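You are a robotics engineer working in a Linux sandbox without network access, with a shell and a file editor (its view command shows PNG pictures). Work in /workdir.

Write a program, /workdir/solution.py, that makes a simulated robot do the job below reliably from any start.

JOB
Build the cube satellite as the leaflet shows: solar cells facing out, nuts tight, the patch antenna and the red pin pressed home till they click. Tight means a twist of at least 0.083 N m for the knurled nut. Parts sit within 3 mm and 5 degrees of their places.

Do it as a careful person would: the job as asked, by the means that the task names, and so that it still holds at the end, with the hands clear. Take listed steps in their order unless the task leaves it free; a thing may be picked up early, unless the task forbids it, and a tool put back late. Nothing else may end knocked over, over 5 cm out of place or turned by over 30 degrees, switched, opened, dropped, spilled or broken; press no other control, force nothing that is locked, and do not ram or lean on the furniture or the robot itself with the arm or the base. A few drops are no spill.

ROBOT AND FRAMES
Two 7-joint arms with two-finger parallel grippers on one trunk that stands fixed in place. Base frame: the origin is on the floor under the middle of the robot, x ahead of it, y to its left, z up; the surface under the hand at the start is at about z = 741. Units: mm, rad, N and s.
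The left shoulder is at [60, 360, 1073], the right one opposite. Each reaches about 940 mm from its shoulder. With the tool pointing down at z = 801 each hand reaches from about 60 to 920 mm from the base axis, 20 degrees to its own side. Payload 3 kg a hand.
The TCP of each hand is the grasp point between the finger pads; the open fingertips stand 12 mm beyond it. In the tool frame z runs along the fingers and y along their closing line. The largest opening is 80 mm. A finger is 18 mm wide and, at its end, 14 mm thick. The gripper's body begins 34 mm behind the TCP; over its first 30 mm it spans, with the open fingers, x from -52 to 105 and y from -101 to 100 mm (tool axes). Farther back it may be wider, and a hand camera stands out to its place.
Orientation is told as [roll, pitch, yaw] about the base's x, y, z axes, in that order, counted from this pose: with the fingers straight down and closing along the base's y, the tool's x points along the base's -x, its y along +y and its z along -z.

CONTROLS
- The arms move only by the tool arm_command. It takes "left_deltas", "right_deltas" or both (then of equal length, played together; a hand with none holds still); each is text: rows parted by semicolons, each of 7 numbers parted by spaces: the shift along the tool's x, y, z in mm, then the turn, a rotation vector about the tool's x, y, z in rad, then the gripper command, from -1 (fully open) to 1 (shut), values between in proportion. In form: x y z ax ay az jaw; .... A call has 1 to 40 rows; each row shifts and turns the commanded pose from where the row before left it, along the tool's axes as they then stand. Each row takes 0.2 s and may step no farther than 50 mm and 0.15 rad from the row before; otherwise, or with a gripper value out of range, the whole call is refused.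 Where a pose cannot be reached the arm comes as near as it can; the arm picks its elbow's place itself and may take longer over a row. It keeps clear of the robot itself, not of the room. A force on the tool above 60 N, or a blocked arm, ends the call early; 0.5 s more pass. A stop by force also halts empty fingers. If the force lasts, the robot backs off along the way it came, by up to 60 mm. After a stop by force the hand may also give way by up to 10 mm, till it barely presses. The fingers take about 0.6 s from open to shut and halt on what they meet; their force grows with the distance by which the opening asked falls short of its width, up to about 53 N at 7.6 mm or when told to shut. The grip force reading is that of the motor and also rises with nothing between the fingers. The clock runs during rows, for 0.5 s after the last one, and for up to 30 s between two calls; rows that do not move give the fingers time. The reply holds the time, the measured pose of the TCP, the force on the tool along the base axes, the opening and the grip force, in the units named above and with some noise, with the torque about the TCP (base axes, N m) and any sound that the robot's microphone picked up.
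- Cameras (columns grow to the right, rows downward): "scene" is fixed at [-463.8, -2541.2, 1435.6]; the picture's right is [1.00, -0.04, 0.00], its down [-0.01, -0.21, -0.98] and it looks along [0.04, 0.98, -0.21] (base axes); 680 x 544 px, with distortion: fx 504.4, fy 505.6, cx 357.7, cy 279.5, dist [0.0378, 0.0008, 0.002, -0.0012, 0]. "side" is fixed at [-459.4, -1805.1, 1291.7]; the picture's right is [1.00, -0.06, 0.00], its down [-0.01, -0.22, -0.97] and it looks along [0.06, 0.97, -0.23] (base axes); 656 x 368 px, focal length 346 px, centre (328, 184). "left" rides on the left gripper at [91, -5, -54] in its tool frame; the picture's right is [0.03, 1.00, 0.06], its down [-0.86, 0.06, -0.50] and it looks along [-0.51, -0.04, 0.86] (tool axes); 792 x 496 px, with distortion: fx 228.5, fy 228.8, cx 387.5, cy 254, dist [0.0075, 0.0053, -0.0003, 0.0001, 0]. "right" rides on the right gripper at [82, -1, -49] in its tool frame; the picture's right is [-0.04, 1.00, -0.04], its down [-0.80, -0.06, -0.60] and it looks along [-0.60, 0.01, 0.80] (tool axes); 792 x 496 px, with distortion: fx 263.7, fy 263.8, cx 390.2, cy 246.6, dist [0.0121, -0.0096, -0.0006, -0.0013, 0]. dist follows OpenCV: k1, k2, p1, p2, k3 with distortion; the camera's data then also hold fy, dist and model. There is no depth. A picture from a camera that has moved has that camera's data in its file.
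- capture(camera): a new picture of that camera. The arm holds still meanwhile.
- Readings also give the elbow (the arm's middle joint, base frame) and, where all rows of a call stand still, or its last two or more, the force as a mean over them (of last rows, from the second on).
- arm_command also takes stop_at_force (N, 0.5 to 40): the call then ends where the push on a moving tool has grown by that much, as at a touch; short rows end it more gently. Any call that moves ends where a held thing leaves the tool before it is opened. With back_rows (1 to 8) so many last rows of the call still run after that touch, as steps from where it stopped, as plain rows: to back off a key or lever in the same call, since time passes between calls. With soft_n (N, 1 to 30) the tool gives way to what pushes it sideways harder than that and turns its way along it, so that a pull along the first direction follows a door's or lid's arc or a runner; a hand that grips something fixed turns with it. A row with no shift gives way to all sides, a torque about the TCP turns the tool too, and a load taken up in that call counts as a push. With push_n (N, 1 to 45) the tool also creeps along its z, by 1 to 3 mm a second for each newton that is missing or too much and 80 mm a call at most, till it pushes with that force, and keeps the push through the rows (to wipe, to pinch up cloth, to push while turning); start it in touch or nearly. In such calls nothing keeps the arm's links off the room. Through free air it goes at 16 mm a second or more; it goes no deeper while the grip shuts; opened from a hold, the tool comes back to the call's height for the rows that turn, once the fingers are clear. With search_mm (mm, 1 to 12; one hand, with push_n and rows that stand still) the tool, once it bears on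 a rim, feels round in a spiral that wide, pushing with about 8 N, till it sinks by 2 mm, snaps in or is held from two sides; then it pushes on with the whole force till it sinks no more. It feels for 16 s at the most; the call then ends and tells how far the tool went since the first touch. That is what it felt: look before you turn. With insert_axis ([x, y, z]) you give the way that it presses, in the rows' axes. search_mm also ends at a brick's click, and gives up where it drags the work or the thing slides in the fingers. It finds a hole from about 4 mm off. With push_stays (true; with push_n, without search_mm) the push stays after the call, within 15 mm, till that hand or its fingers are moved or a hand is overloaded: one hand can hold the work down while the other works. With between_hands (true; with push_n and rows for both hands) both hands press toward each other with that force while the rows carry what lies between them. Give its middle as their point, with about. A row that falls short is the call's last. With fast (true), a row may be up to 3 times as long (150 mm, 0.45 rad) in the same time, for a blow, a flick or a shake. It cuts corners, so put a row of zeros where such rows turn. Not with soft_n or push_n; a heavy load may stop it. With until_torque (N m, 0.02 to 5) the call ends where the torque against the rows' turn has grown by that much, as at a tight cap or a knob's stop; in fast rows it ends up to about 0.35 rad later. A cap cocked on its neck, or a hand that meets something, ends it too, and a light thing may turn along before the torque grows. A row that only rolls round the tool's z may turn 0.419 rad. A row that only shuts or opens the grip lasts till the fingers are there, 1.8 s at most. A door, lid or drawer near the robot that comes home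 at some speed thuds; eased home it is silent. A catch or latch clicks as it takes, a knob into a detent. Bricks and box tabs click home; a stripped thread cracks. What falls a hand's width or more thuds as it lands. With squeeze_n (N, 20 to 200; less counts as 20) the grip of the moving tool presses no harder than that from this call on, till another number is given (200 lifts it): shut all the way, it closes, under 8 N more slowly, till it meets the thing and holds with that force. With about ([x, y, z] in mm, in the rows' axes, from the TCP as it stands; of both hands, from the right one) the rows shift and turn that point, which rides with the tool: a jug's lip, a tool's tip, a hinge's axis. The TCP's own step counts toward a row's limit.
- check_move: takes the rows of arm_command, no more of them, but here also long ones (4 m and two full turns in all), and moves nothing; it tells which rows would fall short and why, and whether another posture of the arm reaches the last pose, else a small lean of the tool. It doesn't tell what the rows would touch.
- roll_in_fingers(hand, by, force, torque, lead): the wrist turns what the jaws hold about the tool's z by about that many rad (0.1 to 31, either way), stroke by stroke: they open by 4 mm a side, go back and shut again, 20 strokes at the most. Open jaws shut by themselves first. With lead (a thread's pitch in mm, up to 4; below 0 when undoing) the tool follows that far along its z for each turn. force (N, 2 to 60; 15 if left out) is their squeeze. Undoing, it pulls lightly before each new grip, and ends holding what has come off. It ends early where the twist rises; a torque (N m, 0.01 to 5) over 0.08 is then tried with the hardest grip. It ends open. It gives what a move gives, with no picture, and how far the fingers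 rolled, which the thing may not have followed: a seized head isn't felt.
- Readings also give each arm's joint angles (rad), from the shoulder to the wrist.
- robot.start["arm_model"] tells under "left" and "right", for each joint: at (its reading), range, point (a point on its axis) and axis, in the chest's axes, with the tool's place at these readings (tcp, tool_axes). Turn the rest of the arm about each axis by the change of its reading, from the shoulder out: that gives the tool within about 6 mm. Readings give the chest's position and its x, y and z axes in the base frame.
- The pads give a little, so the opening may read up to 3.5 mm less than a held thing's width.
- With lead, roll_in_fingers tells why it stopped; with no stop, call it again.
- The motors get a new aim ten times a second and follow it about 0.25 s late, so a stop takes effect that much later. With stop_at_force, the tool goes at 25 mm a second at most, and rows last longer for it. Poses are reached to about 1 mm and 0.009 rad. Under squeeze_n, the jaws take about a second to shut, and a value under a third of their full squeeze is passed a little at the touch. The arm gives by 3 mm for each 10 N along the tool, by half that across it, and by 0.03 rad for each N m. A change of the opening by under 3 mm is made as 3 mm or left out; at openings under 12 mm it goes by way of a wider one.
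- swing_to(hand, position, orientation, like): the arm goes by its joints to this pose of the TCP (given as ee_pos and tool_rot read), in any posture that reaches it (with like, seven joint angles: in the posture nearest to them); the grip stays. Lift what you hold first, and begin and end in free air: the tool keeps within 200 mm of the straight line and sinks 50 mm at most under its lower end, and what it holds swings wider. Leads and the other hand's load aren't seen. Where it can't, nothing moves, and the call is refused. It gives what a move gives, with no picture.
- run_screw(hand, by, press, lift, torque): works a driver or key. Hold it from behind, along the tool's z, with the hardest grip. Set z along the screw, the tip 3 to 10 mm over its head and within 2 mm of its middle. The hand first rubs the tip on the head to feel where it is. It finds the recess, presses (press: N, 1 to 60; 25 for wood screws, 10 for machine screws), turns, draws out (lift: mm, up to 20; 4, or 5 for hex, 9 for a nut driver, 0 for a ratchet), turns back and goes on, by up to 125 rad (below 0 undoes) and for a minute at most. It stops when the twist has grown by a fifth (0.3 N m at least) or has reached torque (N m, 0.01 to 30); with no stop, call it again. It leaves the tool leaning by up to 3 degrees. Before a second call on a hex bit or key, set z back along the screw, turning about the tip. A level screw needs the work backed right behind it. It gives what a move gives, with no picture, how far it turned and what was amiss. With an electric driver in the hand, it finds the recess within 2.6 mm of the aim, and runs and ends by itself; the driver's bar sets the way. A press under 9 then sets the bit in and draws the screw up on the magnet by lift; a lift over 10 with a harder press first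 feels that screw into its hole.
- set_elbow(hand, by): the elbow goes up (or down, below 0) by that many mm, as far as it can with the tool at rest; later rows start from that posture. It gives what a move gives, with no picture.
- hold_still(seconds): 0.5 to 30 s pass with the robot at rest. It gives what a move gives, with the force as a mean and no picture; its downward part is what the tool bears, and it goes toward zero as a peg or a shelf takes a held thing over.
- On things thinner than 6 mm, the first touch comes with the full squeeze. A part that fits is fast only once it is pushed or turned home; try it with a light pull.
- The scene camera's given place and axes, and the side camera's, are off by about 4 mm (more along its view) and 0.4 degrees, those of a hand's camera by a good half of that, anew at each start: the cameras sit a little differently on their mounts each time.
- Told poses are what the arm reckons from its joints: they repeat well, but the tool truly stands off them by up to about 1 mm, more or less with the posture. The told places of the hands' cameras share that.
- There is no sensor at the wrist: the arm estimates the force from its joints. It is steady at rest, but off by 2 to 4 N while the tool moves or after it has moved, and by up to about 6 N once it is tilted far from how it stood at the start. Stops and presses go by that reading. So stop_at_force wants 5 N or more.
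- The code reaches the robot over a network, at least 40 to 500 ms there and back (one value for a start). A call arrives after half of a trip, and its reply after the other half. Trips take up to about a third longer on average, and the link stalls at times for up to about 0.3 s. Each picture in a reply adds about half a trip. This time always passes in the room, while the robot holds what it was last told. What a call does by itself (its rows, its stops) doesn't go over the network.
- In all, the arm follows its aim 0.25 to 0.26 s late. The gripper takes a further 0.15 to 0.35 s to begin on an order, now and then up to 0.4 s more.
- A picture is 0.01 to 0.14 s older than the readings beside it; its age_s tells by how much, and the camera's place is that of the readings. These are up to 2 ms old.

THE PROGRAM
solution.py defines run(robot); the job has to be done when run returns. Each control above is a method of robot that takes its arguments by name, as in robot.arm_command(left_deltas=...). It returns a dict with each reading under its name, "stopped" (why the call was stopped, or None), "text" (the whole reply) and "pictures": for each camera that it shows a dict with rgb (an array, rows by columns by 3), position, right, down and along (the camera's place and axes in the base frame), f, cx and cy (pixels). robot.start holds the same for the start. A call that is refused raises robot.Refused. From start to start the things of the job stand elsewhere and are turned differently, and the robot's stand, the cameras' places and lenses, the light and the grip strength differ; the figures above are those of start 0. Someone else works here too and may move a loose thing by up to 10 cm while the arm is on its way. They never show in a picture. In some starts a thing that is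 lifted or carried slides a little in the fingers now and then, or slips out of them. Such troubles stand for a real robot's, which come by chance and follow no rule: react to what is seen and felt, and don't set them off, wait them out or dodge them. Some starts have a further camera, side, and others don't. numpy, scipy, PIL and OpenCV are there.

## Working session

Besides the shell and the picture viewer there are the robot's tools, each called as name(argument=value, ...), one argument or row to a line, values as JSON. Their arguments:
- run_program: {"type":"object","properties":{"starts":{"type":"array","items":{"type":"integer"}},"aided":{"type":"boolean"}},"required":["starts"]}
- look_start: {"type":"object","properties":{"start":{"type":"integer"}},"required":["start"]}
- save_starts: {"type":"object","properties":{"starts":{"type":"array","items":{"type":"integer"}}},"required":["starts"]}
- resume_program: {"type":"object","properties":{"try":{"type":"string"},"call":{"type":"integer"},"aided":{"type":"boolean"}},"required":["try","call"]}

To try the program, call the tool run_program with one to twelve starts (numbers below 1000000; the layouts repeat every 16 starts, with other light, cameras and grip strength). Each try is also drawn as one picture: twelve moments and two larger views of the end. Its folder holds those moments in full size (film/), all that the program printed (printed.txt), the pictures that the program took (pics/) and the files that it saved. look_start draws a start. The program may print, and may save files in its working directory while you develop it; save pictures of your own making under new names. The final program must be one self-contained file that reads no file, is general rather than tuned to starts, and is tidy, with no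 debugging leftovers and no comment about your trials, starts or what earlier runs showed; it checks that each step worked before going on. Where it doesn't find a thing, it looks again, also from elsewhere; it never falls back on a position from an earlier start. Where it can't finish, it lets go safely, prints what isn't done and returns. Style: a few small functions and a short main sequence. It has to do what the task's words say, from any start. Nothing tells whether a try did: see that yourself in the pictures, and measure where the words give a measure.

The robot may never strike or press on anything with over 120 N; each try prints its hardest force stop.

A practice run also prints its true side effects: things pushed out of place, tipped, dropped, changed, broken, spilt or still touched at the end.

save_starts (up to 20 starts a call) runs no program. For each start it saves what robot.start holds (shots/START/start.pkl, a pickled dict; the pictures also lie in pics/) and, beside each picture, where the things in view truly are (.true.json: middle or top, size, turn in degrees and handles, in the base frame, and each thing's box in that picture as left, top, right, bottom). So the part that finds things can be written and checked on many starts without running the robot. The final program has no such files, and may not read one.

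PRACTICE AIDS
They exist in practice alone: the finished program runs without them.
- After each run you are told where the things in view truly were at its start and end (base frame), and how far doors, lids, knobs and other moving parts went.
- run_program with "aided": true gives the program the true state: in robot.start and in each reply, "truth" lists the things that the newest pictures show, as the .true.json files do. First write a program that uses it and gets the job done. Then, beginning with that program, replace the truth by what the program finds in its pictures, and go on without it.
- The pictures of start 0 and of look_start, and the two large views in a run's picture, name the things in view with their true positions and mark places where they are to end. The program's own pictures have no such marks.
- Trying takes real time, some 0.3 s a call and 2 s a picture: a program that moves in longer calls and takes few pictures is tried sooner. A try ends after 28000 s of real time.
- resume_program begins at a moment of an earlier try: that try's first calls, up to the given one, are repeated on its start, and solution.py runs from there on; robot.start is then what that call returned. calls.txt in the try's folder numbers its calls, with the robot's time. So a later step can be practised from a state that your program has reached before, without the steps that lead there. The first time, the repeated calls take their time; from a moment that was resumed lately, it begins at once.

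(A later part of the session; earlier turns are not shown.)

```bash
cd /workdir; cat src/i_job.py
```

```text
# ---------------------------------------------------------------- the job

STROKE, NIP = 1.4, 0.25
FUNNEL = 3.5  # depth of the mouth of the pin's socket; below it the pin wants a firm push


class Builder:
    def __init__(self, robot):
        self.robot, self.bench, self.grip, self.seat, self.done = robot, Bench(), None, None, 0
        self.arms = [Arm(robot, side) for side in ("left", "right")]

    def park(self, arm):
        home = shift(420, 480 * arm.sign, 1080) @ DOWN
        if arm.aim[2, 3] < 950:
            arm.move(arm.within_reach(shift(z=1000 - arm.aim[2, 3]) @ arm.aim))
        if norm((arm.aim - home)[:3, 3]) > 5:
            arm.move(home)
        if norm((arm.T - home)[:3, 3]) > 20 or arm.twisted:
            arm.swing(home)

    def travel(self, arm, goal):
        """Up, over everything on the table and down to the goal, with the other arm out of the way."""
        self.park(self.arms[arm is self.arms[0]])
        if arm.twisted and not arm.load:
            self.park(arm)
        points = np.vstack([hand_skin(80)] + ([arm.load.at(arm.load.shape.corners)] if arm.load else []))
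        hang = max(-(points @ T[2, :3]).min() for T in (arm.aim, goal))
        height = self.bench.table + 160 + hang
        tops = [arm.within_reach(shift(z=height - T[2, 3]) @ T) for T in (arm.aim, goal) if T[2, 3] < height]
        arm.move(*tops, goal)
        if norm((arm.T - goal)[:3, 3]) > 8:
            arm.settle(goal)

    def overview(self, arm, aside=0.0):
        views = []
        for y, distance in (350, 340), (70, 360):
            self.travel(arm, arm.within_reach(arm.facing(np.array([725, y * arm.sign + aside, 741]), distance, lean=0.33)))
            views.append(arm.look())
        return views

    def look_at(self, point, yaw):
        """A close view by the nearer arm."""
        arm = min(self.arms, key=lambda one: norm(one.shoulder - point))
        T = arm.within_reach(arm.facing(point, 150, yaw))
        self.travel(arm, shift(z=max(15 - self.bench.room_under(arm.skin(T, arm.opening), self.bench.things()), 0)) @ T)
        return arm.look()

    def circle(self, arm):
        """Views of the frame from several sides."""
        views, middle = [], self.bench.frame.at(60 * Z)
        ahead = np.arctan2(*(middle - arm.shoulder)[1::-1])
        for yaw, lean, distance in (0, 0.45, 240), (-1.2, 0, 230), (0, 0, 230), (1.2, 0, 230), (0, -0.35, 290):
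            T = arm.facing(middle, distance, ahead + yaw, lean)
            self.travel(arm, arm.within_reach(shift(z=max(self.bench.table + 180 - T[2, 3], 0)) @ T))
            views.append(arm.look())
        return views

    def find_frame(self):
        """Looks over the table till the frame is found; returns the views."""
        views = [[arm.view_of(self.robot.start)] for arm in self.arms]
        for aside in 0, 70, -70:
            for arm, own in zip(self.arms, views):
                own += self.overview(arm, aside)
            if any(self.bench.find_frame(own) for own in views):
                return sum(views, [])
        raise Failure("the frame is not to be seen")

    def calibrate(self):
        """Corrects the cameras' places, the table's height and the kit's scale on views of the frame."""
        bench, rounds = self.bench, []
        for arm in self.arms[::-1]:
            around = self.circle(arm)
            rounds.append((around, fit(bench.frame, around, (5, 5, 8, 1e-4, 1e-4, 0.05, 0.02), FAR + 3 * NEAR,
                                       lens_spread=(2.5, 0.005))))
        bench.table, scale = np.mean([(frame.T[2, 3], frame.scale) for _, frame in rounds], 0)
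        for around, frame in rounds:
            frame.T[2, 3], frame.scale = bench.table, scale
            bench.frame = fit(frame, around, (2, 2, 1e-3, 1e-4, 1e-4, 0.02, 1e-5), 2 * NEAR, lens_spread=(2.5, 0.005))

    def check_kit(self):
        for kind in LOOSE_KINDS:
            if self.bench.missing(kind):
                raise Trouble(f"a {kind.name} is not to be seen")

    def survey(self):
        views = self.find_frame()
        self.calibrate()
        self.bench.find_loose(views)
        with suppress(Failure):
            self.persist(self.check_kit)
        self.bench.map_trays()
        self.bench.rack_home = self.bench.rack.T

    def look_around(self, aside):
        """Finds everything anew that is not in a hand."""
        bench = self.bench
        views = [view for arm in self.arms for view in self.overview(arm, aside)]
        bench.find_frame_again(views)
        bench.find_loose(views, [self.grip.part for arm in self.arms if arm.load])

    def persist(self, action, *arguments):
        """Tries the action a few times, with a look around from somewhere else after each trouble."""
        for aside in 0, 40, -60, 140, -160, 10:
            try:
                if aside:
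                    self.look_around(aside)
                return action(*arguments)
            except Trouble as trouble:
                print("Trouble:", trouble)
        raise Failure("the troubles do not end")

    def follow(self, thing, view, least=SEEN):
        """Updates the thing's pose from a new view."""
        others, spread = self.bench.things(thing), STANDING if thing.kind is FRAME else FLAT
        best = best_of(fit(thing, [view], spread, rounds, others) for rounds in (NEAR, FAR))
        if thing.kind in (FRAME, RACK) and best.support < 0.55:
            turned = [replace(thing, T=thing.T @ spin(turn)) for turn in np.radians(range(-20, 21, 5))]
            best = best_of([best, *(fit(one, [view], FLAT, WIDE, others) for one in turned)])
        if best.support < least:
            thing.support = 0
            raise Trouble(f"the {thing.kind.name} is not where it was expected")
        thing.T = best.T

    def take(self, grip):
        arm, part = grip.arm, grip.part
        arm.opening = min(grip.width + 30, 80)
        self.travel(arm, shift(z=45) @ part.T @ grip.tool)
        if part.kind not in (PANEL, LYING_NUT):
            self.follow(part, arm.look())
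        arm.opening = grip.opening
        arm.settle(shift(z=25) @ part.T @ grip.tool)
        if arm.touch(-25 * Z, 10) > 1.5:
            raise Trouble(f"the fingers met something at the {part.kind.name}")
        held = inv(arm.T) @ part.T
        held[1, 3] -= (held @ grip.tool)[1, 3]
        least = max(min(width for *_, width in part.kind.grips) * part.scale - 4, 0.2)
        if not least < arm.grip(0, squeeze_n=200) < grip.width + 2:
            self.let_go(grip)
            raise Trouble(f"the {part.kind.name} is not in the fingers")
        self.grip, arm.load, arm.clicked = grip, replace(part, T=held), False

    def let_go(self, grip):
        arm = grip.arm
        arm.load = None
        arm.grip(grip.opening)
        arm.move(shift(z=50) @ arm.aim)
        arm.grip(80)

    def put_back(self):
        """Lays the load down where it was taken."""
        grip = self.grip
        self.travel(grip.arm, shift(z=30) @ grip.part.T @ grip.tool)
        grip.arm.touch(-30 * Z, 10)
        self.let_go(grip)

    def relocate(self, grip):
        """Slides the rack, or carries anything else low over the table, to the grip's goal."""
        if not grip:
            raise Trouble("the rack cannot be slid as planned")
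        arm, part = grip.arm, grip.part
        self.take(grip)
        lift = 0 if part.kind is RACK else 12 + part.shape.radius / 3 - max(clearance(self.bench, grip), -140)
        with suppress(Trouble):
            arm.move(*(shift(z=lift) @ T @ inv(arm.load.T) for T in between(part.T, grip.goal, 13)), stride=20)
        if arm.load and lift:
            arm.touch((grip.goal - arm.aim @ arm.load.T)[2, 3] * Z, 25 if part.kind is FRAME else 10)
        part.T = grip.goal
        self.let_go(grip)
        self.follow(part, arm.look())

    def arrange(self):
        """Brings the frame and the panels within reach."""
        for grip in rearranging(self.bench, self.arms, *best_arrangement(self.bench, self.arms)):
            self.relocate(grip)

    def put_rack_back(self):
        try:
            self.persist(lambda: [self.relocate(grip) for grip in tidying(self.bench, self.arms)])
        except Failure:
            print("Not done: putting the rack back")

    def next_panel(self):
        """Looks at the foremost panel in the rack from its front, and notes how it stands and faces in its slot."""
        bench, rack, draft = self.bench, self.bench.rack, self.bench.draft()
        draft.single_out_panel()
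        if not grip_for(replace(draft, slack=1), self.arms, WALLS[0]):
            self.arrange()
        view = self.look_at(rack.at(SLOTS[bench.built_in(PANEL)][:3, 3] + 80 * Z), yaw_of(rack.T) + ACROSS)
        self.follow(rack, view)
        bench.single_out_panel()
        panel = bench.loose.pop()
        face = view.sample(view.pixels(panel.at(lattice((-20, 0, 20), [0], (60, 70, 80))))[None])[0]
        facing = QUARTERS[2 * int(green(*face.T).mean() > 0.5)]
        bench.loose.append(best_of(
            fit(replace(panel, T=panel.T @ shift(x) @ spin(lean, X) @ facing), [view],
                (2, 0.5, 0.3, 0.02, 1e-4, 0.01, 1e-5), NEAR, bench.things(), panel.T[:3, :3])
            for x, lean in product((-3, -1.5, 0, 1.5, 3), (-0.025, 0, 0.025))))
        if bench.loose[-1].support < SEEN:
            raise Trouble("the solar panel is not in its slot")

    def study(self, nut):
        """Sees from two sides how a nut has fallen: on an end, on its side, or dipping onto its shank."""
        place = nut.T[:3, 3]
        views = [self.look_at(place, yaw) for yaw in (-0.8, 0.8)]
        seen = best_of(fit(Thing(kind.shape, pose(place), nut.scale, kind), [view])
                       for kind, view in product((NUT, UPTURNED_NUT), views))
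        if seen.support < 0.5:
            views = [view.unshaded() for view in views]
            seen = best_of(fit(Thing(LYING_NUT.shape, pose(place, 2 * yaw * Z) @ spin(dip, Y), nut.scale, LYING_NUT), views)
                           for yaw, dip in product(ROUND, (0, -0.38)))
        nut.kind, nut.shape, nut.T = seen.kind, seen.shape, seen.T

    def watch(self, arm):
        """A view of the arm's load from the side, by the other hand's camera, whose place is set right on the frame."""
        other, frame, hand = self.arms[arm is self.arms[0]], self.bench.frame, Thing(hand_shape(arm.width), arm.T)
        ahead = np.arctan2(*(frame.T[:3, 3] - other.shoulder)[1::-1])

        def merit(T):
            eye = hand.local((T @ other.mount)[:3, 3])
            hidden = hand.shape.hides(arm.load.at(arm.load.shape.edges[:, :3]), eye).mean()
            gap = norm(other.skin(T, 80)[::9] - arm.skin(arm.T, 0)[::9, None]).min()
            return (1.2 - hidden) * abs(unit(eye)[1]) * min(gap / 60 - 0.7, 1) - other.strain(T)

        other.move(max((other.facing(frame.at(140 * Z), 345, ahead - other.sign * turn, -0.7)
                        for turn in (-0.1, 0.3, 0.7, 1.1, 1.5)), key=merit))
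        view = other.look()
        self.park(other)
        view.lens = view.lens.copy()
        view.others.append(hand)
        fit(frame, [view], np.full(7, 1e-6), lens_spread=(2, 0.004))
        return view

    def inspect(self, arm, doubtful):
        """Sees where the frame is and how the load sits in the fingers, in which it may slide; tells if that is clear."""
        view, load = arm.look(), arm.load
        tool, axes = view.tool, view.tool[:3, :3]
        turns = [-0.07 * Y, 0 * Y, 0.07 * Y] + [-0.12 * Z, 0.12 * Z] * (load.kind is SPACER)

        def best_slid(views):
            return best_of(fit(replace(load, T=shift(z=-sunk) @ tool @ pose(turn=turn) @ load.T), views,
                               (1, 0.7, 3, 0.02, 0.04, 0.02, 1e-5), FAR[1:], axes=axes)
                           for sunk, turn in product((0, 3, 6, 9), turns))

        def firm(views):
            return fit(replace(load, T=tool @ load.T), views, (1, 1, 0.3, 0.005, 0.005, 0.02, 1e-5), FAR[1:], axes=axes)

        seen = firm([view])
        view.others.append(seen)
        self.follow(self.bench.frame, view, 0.3)
        view.others.pop()
        if doubtful or seen.support < 0.55 or best_slid([view]).support > seen.support + 0.08:
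            views = [view, self.watch(arm)]
            seen, slid = firm(views), best_slid(views)
            if slid.support > seen.support + (0.04 if load.shape.radius > 25 else 0.15):
                seen = slid
        load.T = inv(tool) @ seen.T
        return seen.support > SEEN

    def lead_in(self, step):
        """Brings the load onto its rods or into its slot, as far as the hand has room; returns the way that is left."""
        grip, arm, bench, entry = self.grip, self.grip.arm, self.bench, self.bench.scale * step.entry

        def tool_at(lift):
            return shift(z=lift) @ bench.place_of(self.seat) @ inv(arm.load.T)

        self.travel(arm, tool_at(entry + 20))
        across = unit(arm.T[:3, 1] * [1, 1, 0])
        along = 1.4 * np.cross(across, Z)
        for attempt, aside in enumerate([0 * Z, 0 * Z, along, -along, across, -across]):
            if not self.inspect(arm, attempt == 1 or (attempt == 0 and step.kind is PANEL)) and step in STACK:
                break
            arm.settle(shift(*aside) @ tool_at(entry + 8))
            lowest = max(3 - bench.room_under(arm.skin(tool_at(0), grip.opening), bench.things(grip.part)), -1)
            left = lowest + arm.touch((lowest - entry - 8) * Z, 12, 1 if step.kind is PIN else 45)
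            if step.kind is PIN and left < entry - FUNNEL:
                arm.touch(-25 * Z, 28, 2)
                left = (arm.T - tool_at(0))[2, 3]
            if left < entry - step.bite or arm.clicked:
                return left
            arm.move(tool_at(entry + 20))
        if step.kind is not PANEL:
            self.put_back()
        raise Trouble(f"the {step.kind.name} does not go in")

    def upright(self, arm, point, yaws):
        """The tool with its fingertips at a point of the frame, in the yaw that leaves the last joint most play."""
        poses = [shift(z=12) @ self.bench.place_of(pose(point, yaw * Z)) @ DOWN for yaw in yaws]
        return min(poses, key=lambda T: abs(arm.wrist(T)[1]))

    @contextmanager
    def at_nut(self, arm, rod):
        """Has the fingers on the nut, where a stroke begins. Strokes may move the frame, so it is looked at first."""
        yaws = np.arctan2(rod[1], rod[0]) + np.array([0, np.pi])
        above_nut = self.upright(arm, rod + 50 * Z, yaws) @ spin(-STROKE / 2)
        arm.opening = 21
        self.travel(arm, above_nut)
        self.follow(self.bench.frame, arm.look())
        start = self.upright(arm, rod + 10.7 * Z, yaws) @ spin(-STROKE / 2)
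        arm.settle(shift(z=16) @ start)
        try:
            if arm.touch(-16 * Z, 10) > 1.5 or arm.grip(0, squeeze_n=20) < 10:
                raise Trouble("the nut is not on its rod")
            yield start
        finally:
            arm.grip(21)
            arm.move(shift(z=39) @ arm.aim)

    def screw_on(self, arm, rod):
        """Turns the nut down in strokes short enough to keep the fingers off the deck's disc, and nips it up."""
        for batch in range(13):
            with self.at_nut(arm, rod) as start:
                if batch > 3 and all(arm.feels_tight(start, 5 * batch) for _ in range(2)):
                    arm.send([0, shift(z=6), REST, *5 * [spin(NIP / 5)], REST, shift(z=-6), REST], squeeze_n=200)
                    return arm.track(start @ spin(NIP))
                arm.send(4 * [0, *4 * [spin(STROKE / 4)], 21, *4 * [spin(-STROKE / 4)]], squeeze_n=20)
        raise Failure("the nut does not get tight")

    def press(self, arm, part, forces=()):
        """Presses on the part with shut fingers, with these forces till it clicks; returns how high it stood.

        The arm gives way outwards under a push, so the push is aimed a little inwards.
        """
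        corners = apply(self.seat, part.shape.corners)
        T = self.upright(arm, [*corners.mean(0)[:2], corners[:, 2].max()], ACROSS * np.arange(0.5, 4))
        T = shift(z=max(6 - self.bench.room_under(arm.skin(T, 0), [self.bench.frame]), 0)) @ T
        arm.opening = 0
        self.travel(arm, shift(z=60) @ T)
        arm.settle(shift(z=60) @ T)
        left = arm.touch(-65 * Z, 8) - 5
        for force in forces:
            if not arm.clicked:
                arm.touch(30 * (0.16 * unit(arm.shoulder - T[:3, 3]) - Z), force)
                arm.settle(shift(z=arm.T[2, 3] - T[2, 3] + 3) @ T)
        arm.move(shift(z=60) @ T)
        arm.grip(80)
        return left

    def looks_seated(self, arm, part):
        view, place = arm.look(), self.bench.place_of(self.seat)
        seen = fit(replace(part, T=place), [view], (1, 1, 3, 0.01, 0.01, 0.02, 1e-5), others=[self.bench.frame])
        return seen.support > SEEN and norm((seen.T - place)[:3, 3]) < 4

    def fetch(self, step):
        """Takes a part for the step, and notes the seat that it is to have."""
        bench = self.bench
        if step.kind is PANEL:
            self.next_panel()
        for nut in bench.all_of(NUT):
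            if step.kind is NUT and (nut.kind in FALLEN or nut.support < 0.6):
                self.study(nut)
        for grip in readying(bench, self.arms, step):
            self.relocate(grip)
        grip = grip_for(bench, self.arms, step)
        if not grip:
            raise Trouble(f"there is no way to take the {step.kind.name}")
        self.seat = bench.seat_at(grip.goal)
        self.take(grip)

    def put_in(self, step):
        if not any(arm.load for arm in self.arms):
            self.fetch(step)
        left = self.lead_in(step)
        self.let_go(self.grip)
        return left

    def mount(self, step):
        left = self.persist(self.put_in, step)
        arm, part = self.grip.arm, self.grip.part
        if step.kind in (PIN, PATCH):
            if not arm.clicked:
                self.press(arm, part, (15, 28, 40, 40))
            if not arm.clicked:
                raise Failure(f"the {step.kind.name} does not click")
        elif left > 3 and step.kind is not NUT and not (step in STACK and self.looks_seated(arm, part)):
            if self.press(arm, part) > 3:
                raise Failure(f"the {step.kind.name} is stuck on its way down")
        self.bench.build_in(part, self.seat)
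        if step.kind is NUT:
            self.persist(self.screw_on, arm, self.seat[:3, 3])
        self.done += 1

    def finish(self):
        """Lays down what is still held, takes the hands clear and tells what is not done."""
        for arm in sorted(self.arms, key=lambda one: not one.load):
            with suppress(Trouble, self.robot.Refused):
                if arm.load:
                    self.put_back()
            with suppress(Trouble, self.robot.Refused):
                self.park(arm)
        for step in STEPS[self.done:]:
            print("Not done:", step.kind.name)


def run(robot):
    builder = Builder(robot)
    try:
        builder.survey()
        builder.persist(builder.arrange)
        for steps in STACK + WALLS, TOP:
            for step in steps:
                builder.mount(step)
            builder.put_rack_back()
    except (Trouble, Failure, robot.Refused) as reason:
        print("Stopped:", reason)
    builder.finish()
```

```bash
cd /workdir; cat src/d_parts.py src/e_arm.py
```

```text
# ---------------------------------------------------------------- the kit at its nominal size, each part as it lies

RODS = np.array([(-33, 30), (33, 34), (-33, -30), (33, -26)], float)
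ROD_TIP, RAIL_TOP = 128.0, 120.7
SLOTS = [shift(0, y, 4.6) for y in (-31, 4, 39, 73)]
QUARTERS = [spin(k * np.pi / 2) for k in range(4)]


def on_side(height, middle=0.0):
    """Tips an upright part over, so that its axis lies along x at that height."""
    return shift(z=height) @ spin(np.pi / 2, Y) @ shift(z=-middle)


def frame_shape():
    frame = Shape(3).box((-64.4, 64.4), (-64.4, 64.4), (0, 6.8)).rect((-50, 50), (-50, 50), 16.1)
    frame.solid((-50, 50), (-50, 50), (6.8, 16.1)).join(Shape(1.5).box((-23.7, 23.7), (37.3, 42.2), (16.1, 20.3), True))
    rail = Shape(1).solid((42, 50), (42, 50), (16.1, RAIL_TOP - 8))
    for span in (41.4, 44.6), (44.6, 49.8):
        rail.rect(span, span, RAIL_TOP).solid(span, span, (16.1, RAIL_TOP))
    for quarter, (x, y) in zip(QUARTERS, RODS):
        frame.join(rail, quarter).join(Shape(1.5).drum(x, y, 4.25, (16.1, 20.3), True))
        frame.barrel(x, y, 1.8, (20.3, ROD_TIP - 3)).solid((x - 1, x + 1), (y - 1, y + 1), (ROD_TIP - 3, ROD_TIP))
    return frame


def plate_shape(half, notch, zs, plain):
    side = Shape(2).solid((0, half), (-notch, notch), zs)
    for z, seen in zip(zs, (1, -plain)):
        side.line((half, -notch, z), (half, notch, z), seen * X)
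        for sign in (-1, 1):
            side.line((notch, sign * notch, z), (half, sign * notch, z), seen * sign * Y)
    plate = Shape(1.2)
    for quarter in QUARTERS:
        plate.join(side, quarter)
    return plate


def board_shape(header):
    board = plate_shape(44, 40, (0, 1.8), True).join(Shape(2).box((-23.9, 23.9), (37.3, 42.5), (1.8, header), True))
    for x, y in RODS:
        board.ring(x, y, 2, 4.65).ring(x, y, 2, 2.25)
    return board


def battery_shape():
    cells = Shape(2).barrel(-9.5, 12.3, 9.4, (-30, 30)).barrel(9.5, 12.3, 9.4, (-30, 30))
    holder = Shape(2).rect((-19.8, 19.8), (-30.9, 30.9), 1.8, 1).solid((-19.8, 19.8), (-30.9, 30.9), (1.8, 11))
    return board_shape(29.3).join(cells, spin(np.pi / 2, X)).join(holder)


def chip_shape(header, x, y, plain):
    return board_shape(header).join(Shape(2).box((-x, x), (-y, y), (1.8, 15.5), plain))


def deck_shape():
    deck = plate_shape(50, 40.9, (26.9, 30.4), False).join(Shape(2).drum(0, 0, 21.2, (30.4, 41.6)))
    deck.rect((-2.85, 2.85), (-2.85, 2.85), 48.9).solid((-2.85, 2.85), (-2.85, 2.85), (41.6, 48.9))
    deck.drum(0, -36, 5.9, (30.4, 35.9)).ring(0, -36, 35.9, 3.7)
    for x, y in RODS:
        deck.ring(x, y, 30.4, 2.2).solid((x - 4, x + 4), (y - 4, y + 4), (0, 27))
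    return deck


def spacer_shape():
    spacer = Shape(1.5).solid((-3, 3), (-26, 26), (0, 23.6))
    for side in (-1, 1):
        spacer.ring(0, 30 * side, 27.6, 5).ring(0, 30 * side, 27, 2.35).line((3 * side, -24, 23.6), (3 * side, 24, 23.6))
        spacer.solid((-4, 4), (26 * side, 34 * side), (0, 27))
    return spacer


def lying_spacer_shape():
    upright = Shape(1.5).solid((-3, 3), (-26, 26), (4, 23.6))
    for y, z in (-30, 4), (30, 23.6):
        upright.barrel(0, y, 4.9, (0, 27.6)).ring(0, y, 0, 4.9).ring(0, y, 27.6, 4.9).line((-3, -25, z), (-3, 25, z))
    return Shape().join(upright, on_side(5, 13.8))


def panel_shape():
    flat = Shape(2).solid((-43, 43), (0.9, 92.8), (-1, 1)).line((-27, 87.3, 1), (27, 87.3, 1), Z)
    for side, y in (-1, 1), (1, 92.7):
        flat.line((35.7 * side, 15, 1), (35.7 * side, 79, 1), Z).line((35.7 * side, 79, 1), (27.4 * side, 87.3, 1), Z)
        for radius in (-1, 1):
            flat.line((42.9 * side, 2, 0), (42.9 * side, 92, 0), radius=radius).line((-42, y, 0), (42, y, 0), radius=radius)
    return Shape().join(flat, spin(np.pi / 2, X))


def rack_shape(emptied):
    rack = Shape(3).box((-49.8, 49.8), (-90, 90), (0, 4.3), True).solid((-30, 30), (-50, 90), (4.3, 24.3))
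    for slot in SLOTS[:emptied]:
        rack.join(Shape(6).line((-30, -0.5, 19.7), (30, -0.5, 19.7)).line((-30, 2.5, 19.7), (30, 2.5, 19.7)), slot)
    for slot in SLOTS[emptied:]:
        rack.join(Shape().solid((-46, 46), (-4, 4), (0, 94)), slot)
    return rack.join(Shape(1.5).ring(0, -74.6, 24.3, 8.9).ring(0, -74.6, 24.3, 2.7).solid((-6, 6), (-81, -68), (0, 24)))


def nut_shape():
    shank = Shape(2).ring(0, 0, 0, 4.8, 1).barrel(0, 0, 4.8, (0, 7.3))
    return Shape(1).ring(0, 0, 16.8, 7.5).ring(0, 0, 16.8, 2.2).solid((-6, 6), (-6, 6), (7.3, 16.8)).join(shank)


def upturned_nut_shape():
    return Shape(1).drum(0, 0, 7.6, (0, 9.5)).ring(0, 0, 16.8, 4.8).ring(0, 0, 16.8, 2.4).barrel(0, 0, 4.8, (9.5, 16.8))


def lying_nut_shape():
    upright = Shape(1).ring(0, 0, 0, 4.8).barrel(0, 0, 4.8, (0, 7.3)).drum(0, 0, 7.8, (7.3, 16.8))
    return Shape().join(upright, on_side(7.7, 9))


def patch_shape():
    return Shape(1.5).box((-12.5, 12.5), (-12.5, 12.5), (0, 11.8))


def pin_shape():
    upright = Shape(1).barrel(0, 0, 2.2, (5, 20)).barrel(0, 0, 7, (-20.5, 2.5))
    return Shape().join(upright.ring(0, 0, -21.3, 6.5).ring(0, 0, 3.9, 6.5), on_side(7))


def above(value, limit):
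    """A soft value > limit."""
    return np.clip(0.5 + (value / (limit + 1e-3) - 1) / 0.2, 0, 1)


def gold(r, g, b):
    return above(r, 1.35 * b) * above(g, 1.2 * b) * above(g, 0.55 * r)


def red(r, g, b):
    return above(r, 1.7 * g) * above(r, 1.4 * b)


def green(r, g, b):
    return above(g, 1.2 * r) * above(g, 0.98 * b)


def blue(r, g, b):
    return above(b, 1.3 * r) * above(b, 1.1 * g)


def grey(r, g, b):
    return above(np.minimum(np.minimum(r, g), b) + 5, 0.75 * np.maximum(np.maximum(r, g), b))


def white(r, g, b):
    return grey(r, g, b) * above(g, 85)


def spots(xs, ys):
    return np.array([(x, y) for x in xs for y in ys], float)


@dataclass(eq=False)
class Kind:
    """level: height of the outline to look for. turns: how often in a turn that outline repeats, and the part itself.

    spots: places at that level which have the colour. grips: (x, y, height of the fingertips, yaw, width).
    fall: for a part that has fallen over, its usual axes in those in which it lies.
    """
    name: str
    count: int
    shape: Shape
    level: float
    turns: tuple
    colour: callable
    spots: np.ndarray
    grips: list
    fall: np.ndarray = field(default_factory=pose)


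ACROSS = np.pi / 2
ROUND = np.arange(12) * np.pi / 12
CORNERS = np.vstack([spots((-39, -26, 26, 39), (-18, 18)), spots((-18, 18), (-39, -26, 26, 39))])
FRAME = Kind("frame", 1, frame_shape(), 11, (4, 1), grey, 1.46 * CORNERS,
             [(x, y, tips, yaw, width) for tips in (98, 111)
              for x, y, yaw, width in ((-29, 0, 0, 64), (29, 4, 0, 64), (0, -24, 1.63, 70), (0, 28, 1.63, 70))])
RACK = Kind("rack", 1, rack_shape(0), 3, (1, 1), white, spots((-44, -22, 22, 44), (-84, -72)),
            [*((0, -75, 11, yaw, 17.6) for yaw in ROUND), *((0, y, 11, ACROSS, 60) for y in (-41, -13, 22))])
BATTERY = Kind("battery board", 1, battery_shape(), 2, (4, 1), green, CORNERS,
               [(0, 0, 4.5, ACROSS, 39.6), (0, 40, 22.5, 0, 5.2)])
COMPUTER = Kind("computer board", 1, chip_shape(29.3, 17.9, 17.9, True), 2, (4, 1), blue, CORNERS,
                [(0, 0, 5, ACROSS, 35.8), (0, 40, 19.5, 0, 5.2)])
RADIO = Kind("radio board", 1, chip_shape(10.8, 18.8, 19.8, False), 2, (4, 1), red, CORNERS,
             [(0, 0, 5, ACROSS, 37.6)])
DECK = Kind("antenna deck", 1, deck_shape(), 30, (4, 1), gold, CORNERS, [(0, 0, 33, yaw, 42.4) for yaw in ROUND[3:10]])
SPACER = Kind("spacer bar", 4, spacer_shape(), 25, (2, 2), grey, spots([0], range(-20, 21, 5)),
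              [(0, 0, 10, ACROSS, 6), (3, 0, 10, 0, 70), (-3, 0, 10, 0, 70)])
PANEL = Kind("solar panel", 4, panel_shape(), 94, (2, 1), green, spots(range(-40, 41, 8), [0]), [(0, 0, 81, 0, 2)])
NUT = Kind("knurled nut", 4, nut_shape(), 17, (36, 36), gold, spots((-3, 3), (-3, 3)), [(0, 0, 10.5, yaw, 16) for yaw in ROUND])
PATCH = Kind("patch antenna", 1, patch_shape(), 12, (4, 4), white, spots((-9, 0, 9), (-9, 0, 9)),
             [(*aside * spin(yaw)[:2, 0], tips, yaw, 25) for yaw in (0, ACROSS) for aside, tips in ((0, 3), (-6, 3), (6, 3), (0, 9))])
PIN = Kind("red pin", 1, pin_shape(), 7, (1, 1), red, spots((-18, -12, -6, 0), (-3, 3)),
           [(-12, 0, 1.5, 0, 14), (-16, 0, 1.5, 0, 14), *((-9, 0, 1.5, yaw, 27) for yaw in (-0.9, -0.5, 0.5, 0.9)),
            *((0, y, 1.5, yaw, 44) for yaw in ROUND[5:8] for y in (-4, 0, 4))])
UPTURNED_NUT = Kind(NUT.name, 4, upturned_nut_shape(), 13, (36, 36), gold, spots((-4, 4), (-4, 4)),
                    [(0, 0, 1.5, yaw, 16) for yaw in ROUND[::3]], pose(16.8 * Z, np.pi * Y))
LYING_NUT = Kind(NUT.name, 4, lying_nut_shape(), 8, (10, 1), gold, spots((-3, 3), (-2, 2)),
                 [(9, 0, 1.5, 0, 16), *((1, 0, 1.5, yaw, 22) for yaw in ROUND[3::3])], on_side(7.7, 9))
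LYING_SPACER = Kind(SPACER.name, 4, lying_spacer_shape(), 7, (2, 2), grey, spots((-5, 5), (-18, 0, 18)),
                    [(10, 0, 1, 0, 70), (0, 0, 1, ACROSS, 20)], on_side(5, 13.8))
FALLEN = UPTURNED_NUT, LYING_NUT, LYING_SPACER


# ---------------------------------------------------------------- the arms

REST = np.eye(4)
FOREARM = np.array([(x, y, -66 + 0.4 * max(y - 100, -x - 10, 0)) for x in range(-60, 200, 10) for y in range(-70, 141, 10)
                    if y < 180 - 0.5 * x])
SCATTER = np.diag(np.repeat([0.33, 0.003], 3) ** 2)


class Arm:
    """One arm. T is the measured pose of its tool, aim the commanded one; load is what it holds, in the tool's axes."""

    def __init__(self, robot, side):
        self.robot, self.side = robot, side
        self.sign = 1 if side == "left" else -1
        self.shoulder = np.array(robot.start["chest position"]) + [60, 360 * self.sign, 0]
        self.lens, self.opening, self.load, self.clicked = np.eye(4), 80.0, None, False
        self.read(robot.start)
        self.aim, self.doubt, self.posture = self.T, SCATTER, self.joints
        self.mount = inv(self.T) @ View(robot.start["pictures"][side], self.lens).told

    def read(self, reply):
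        rotation = Rotation.from_euler("xyz", reply[f"{self.side}_tool_rot"]).as_rotvec()
        self.T = pose(reply[f"{self.side}_ee_pos"], rotation) @ DOWN
        self.width, self.joints = reply[f"{self.side}_gripper_width"], reply[f"{self.side}_joint angles"]
        self.clicked |= bool(re.search("heard:.*(snap|click)", reply["text"]))
        self.reply = reply

    @property
    def twisted(self):
        return abs(self.joints[2]) > 0.8

    def wrist(self, T):
        """For poses of the tool: how far the wrist is from the shoulder, and the last joint's angle from its middle."""
        x, y, z = np.moveaxis(inv(T)[..., :3, :] @ [*self.shoulder, 1] + 207 * Z, -1, 0)
        return np.hypot(np.hypot(x, y) - 88, z), wrap(-np.arctan2(y, x) - 0.785 * self.sign)

    def strain(self, T, slack=0.0):
        """Grows towards the limits of the arm's reach, and is infinite beyond them."""
        stretch, roll = self.wrist(T)
        strain = np.maximum(stretch - 680, 0) / 30 + np.maximum(abs(roll) - 2.3, 0) / 0.4
        return np.where((stretch > 712 - slack) | (abs(roll) > 2.74 - slack / 70), np.inf, strain)

    def skin(self, T, opening):
        """For a pose of the tool: points on the hand, and under the forearm, which bulges inwards at the wrist."""
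        elbow = self.shoulder
        for _ in range(3):
            back = unit(apply(inv(T), elbow) * [1, 1, 0])
            wrist = apply(T, 88 * back - 207 * Z)
            half = (wrist - self.shoulder) / 2
            elbow = self.shoulder + half + max(360 ** 2 - half @ half, 40 ** 2) ** 0.5 * Z
        along, inward = unit(elbow - wrist), self.sign * T[:3, :3] @ np.cross(back, Z)
        forearm = wrist + FOREARM @ [along, inward, self.sign * np.cross(along, inward)]
        return np.vstack([apply(T, hand_skin(opening)), forearm])

    def within_reach(self, T):
        """The pose, drawn towards the shoulder as far as need be."""
        while self.wrist(T)[0] > 710:
            T = shift(*5 * unit(self.shoulder - T[:3, 3])[:2]) @ T
        return T

    def steps(self, start, goal, stride):
        """Rows for a straight way, on which the last joint does not pass its stop."""
        across = np.cross(start[:3, 2], goal[:3, 2])
        swing = unit(across) * np.arctan2(norm(across), start[:3, 2] @ goal[:3, 2])
        roll = yaw_of(inv(pose(turn=swing) @ start) @ goal)
        expected = self.wrist(goal)[1] - self.wrist(start)[1]
        roll = expected + wrap(roll - expected)
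        way = goal[:3, 3] - start[:3, 3]
        n = int(max(norm(way) / stride, np.hypot(norm(swing), roll) / 0.145)) + 1
        poses = [pose(start[:3, 3] + t * way, t * swing) @ shift(*-start[:3, 3]) @ start @ spin(t * roll)
                 for t in np.linspace(0, 1, n + 1)]
        return [inv(a) @ b for a, b in zip(poses, poses[1:])]

    def row(self, step):
        """A step is a change of the pose, or a new opening of the fingers."""
        if np.isscalar(step):
            self.opening, step = min(step, 80), REST
        return " ".join(f"{value:.6f}" for value in (*step[:3, 3], *turn_of(step), 1 - self.opening / 40))

    def send(self, steps, **options):
        """Plays the steps; tells whether they ran to their end without the touch that the options ask for."""
        for first in range(0, len(steps), 40):
            rows = "; ".join(map(self.row, steps[first:first + 40]))
            self.read(self.robot.arm_command(**{f"{self.side}_deltas": rows}, **options))
            stopped = self.reply["stopped"] or ""
            lost = self.load and (self.width < 0.2 or "left the tool" in stopped)
            if lost or (stopped and "stop_at_force" not in options):
                self.aim, self.load = self.T, None if lost else self.load
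                raise Trouble("a thing slipped from the fingers" if lost else "the arm met something")
            if stopped:
                return False
        return True

    def track(self, goal):
        """Rows add up on a pose that is not told: a Kalman filter finds it in the readings, which scatter about it."""
        back = inv(goal) @ self.aim
        A = np.kron(np.eye(2), back[:3, :3])
        A[:3, 3:] = np.cross(back[:3, 3], back[:3, :3].T).T
        miss = inv(goal) @ self.T
        miss = np.r_[miss[:3, 3], turn_of(miss)]
        doubt = A @ self.doubt @ A.T + SCATTER * (1e4 if (miss ** 2 > 9 * SCATTER.diagonal()).any() else 0.01)
        gain = doubt @ inv(doubt + SCATTER)
        self.aim, self.doubt = goal @ pose(*np.split(gain @ miss, 2)), doubt - gain @ doubt

    def move(self, *goals, stride=45):
        """Goes through the poses, with a rest at each; tells whether it got there."""
        steps = []
        for start, goal in zip((self.aim, *goals), goals):
            steps += self.steps(start, goal, stride) + [REST]
        self.send(steps)
        self.track(goals[-1])
        return norm((self.aim - goals[-1])[:3, 3]) < 0.5

    def settle(self, goal):
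        if not any(self.move(goal) for _ in range(4)):
            raise Trouble("the arm did not get to its goal")

    def swing(self, goal):
        """Goes to the pose by the joints, back to a posture like the first one."""
        angles = Rotation.from_matrix((goal @ DOWN)[:3, :3]).as_euler("xyz")
        self.read(self.robot.swing_to(hand=self.side, position=goal[:3, 3].tolist(), orientation=angles.tolist(),
                                      like=list(self.posture)))
        self.aim, self.doubt = self.T, SCATTER

    def touch(self, way, force, stride=45):
        """Goes straight on till it meets something with that force; returns how much of the way is left."""
        start, self.aim = self.aim, shift(*way) @ self.aim
        if self.send(self.steps(start, self.aim, stride) + [REST], stop_at_force=force):
            return 0.0
        gone = unit(way) @ (self.T - start)[:3, 3]
        self.aim = shift(*gone * unit(way)) @ start
        return norm(way) - gone

    def grip(self, opening, **options):
        self.send([opening, REST], **options)
        return self.width

    def feels_tight(self, start, squeeze):
        """Gives the nut between the fingers one stroke, and goes back; tells whether the twist rose on the way."""
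        self.read(self.robot.roll_in_fingers(hand=self.side, by=1.15, force=squeeze, torque=0.13, lead=0.75))
        self.aim, self.doubt, tight = self.T, SCATTER, "torque asked" in self.reply["text"]
        self.opening = 21
        self.move(start)
        return tight

    def look(self):
        return self.view_of(self.robot.capture(camera=self.side))

    def view_of(self, reply):
        view = View(reply["pictures"][self.side], self.lens)
        view.tool = view.told @ inv(self.mount)
        view.others.append(Thing(hand_shape(self.width), view.tool))
        return view

    def facing(self, point, distance, yaw=0.0, lean=0.0):
        """The pose in which the camera looks straight at the point, the fingers leaning back by lean."""
        T = spin(yaw) @ spin(lean, Y) @ DOWN
        return shift(*(point - apply(T @ self.mount, distance * Z))) @ T
```

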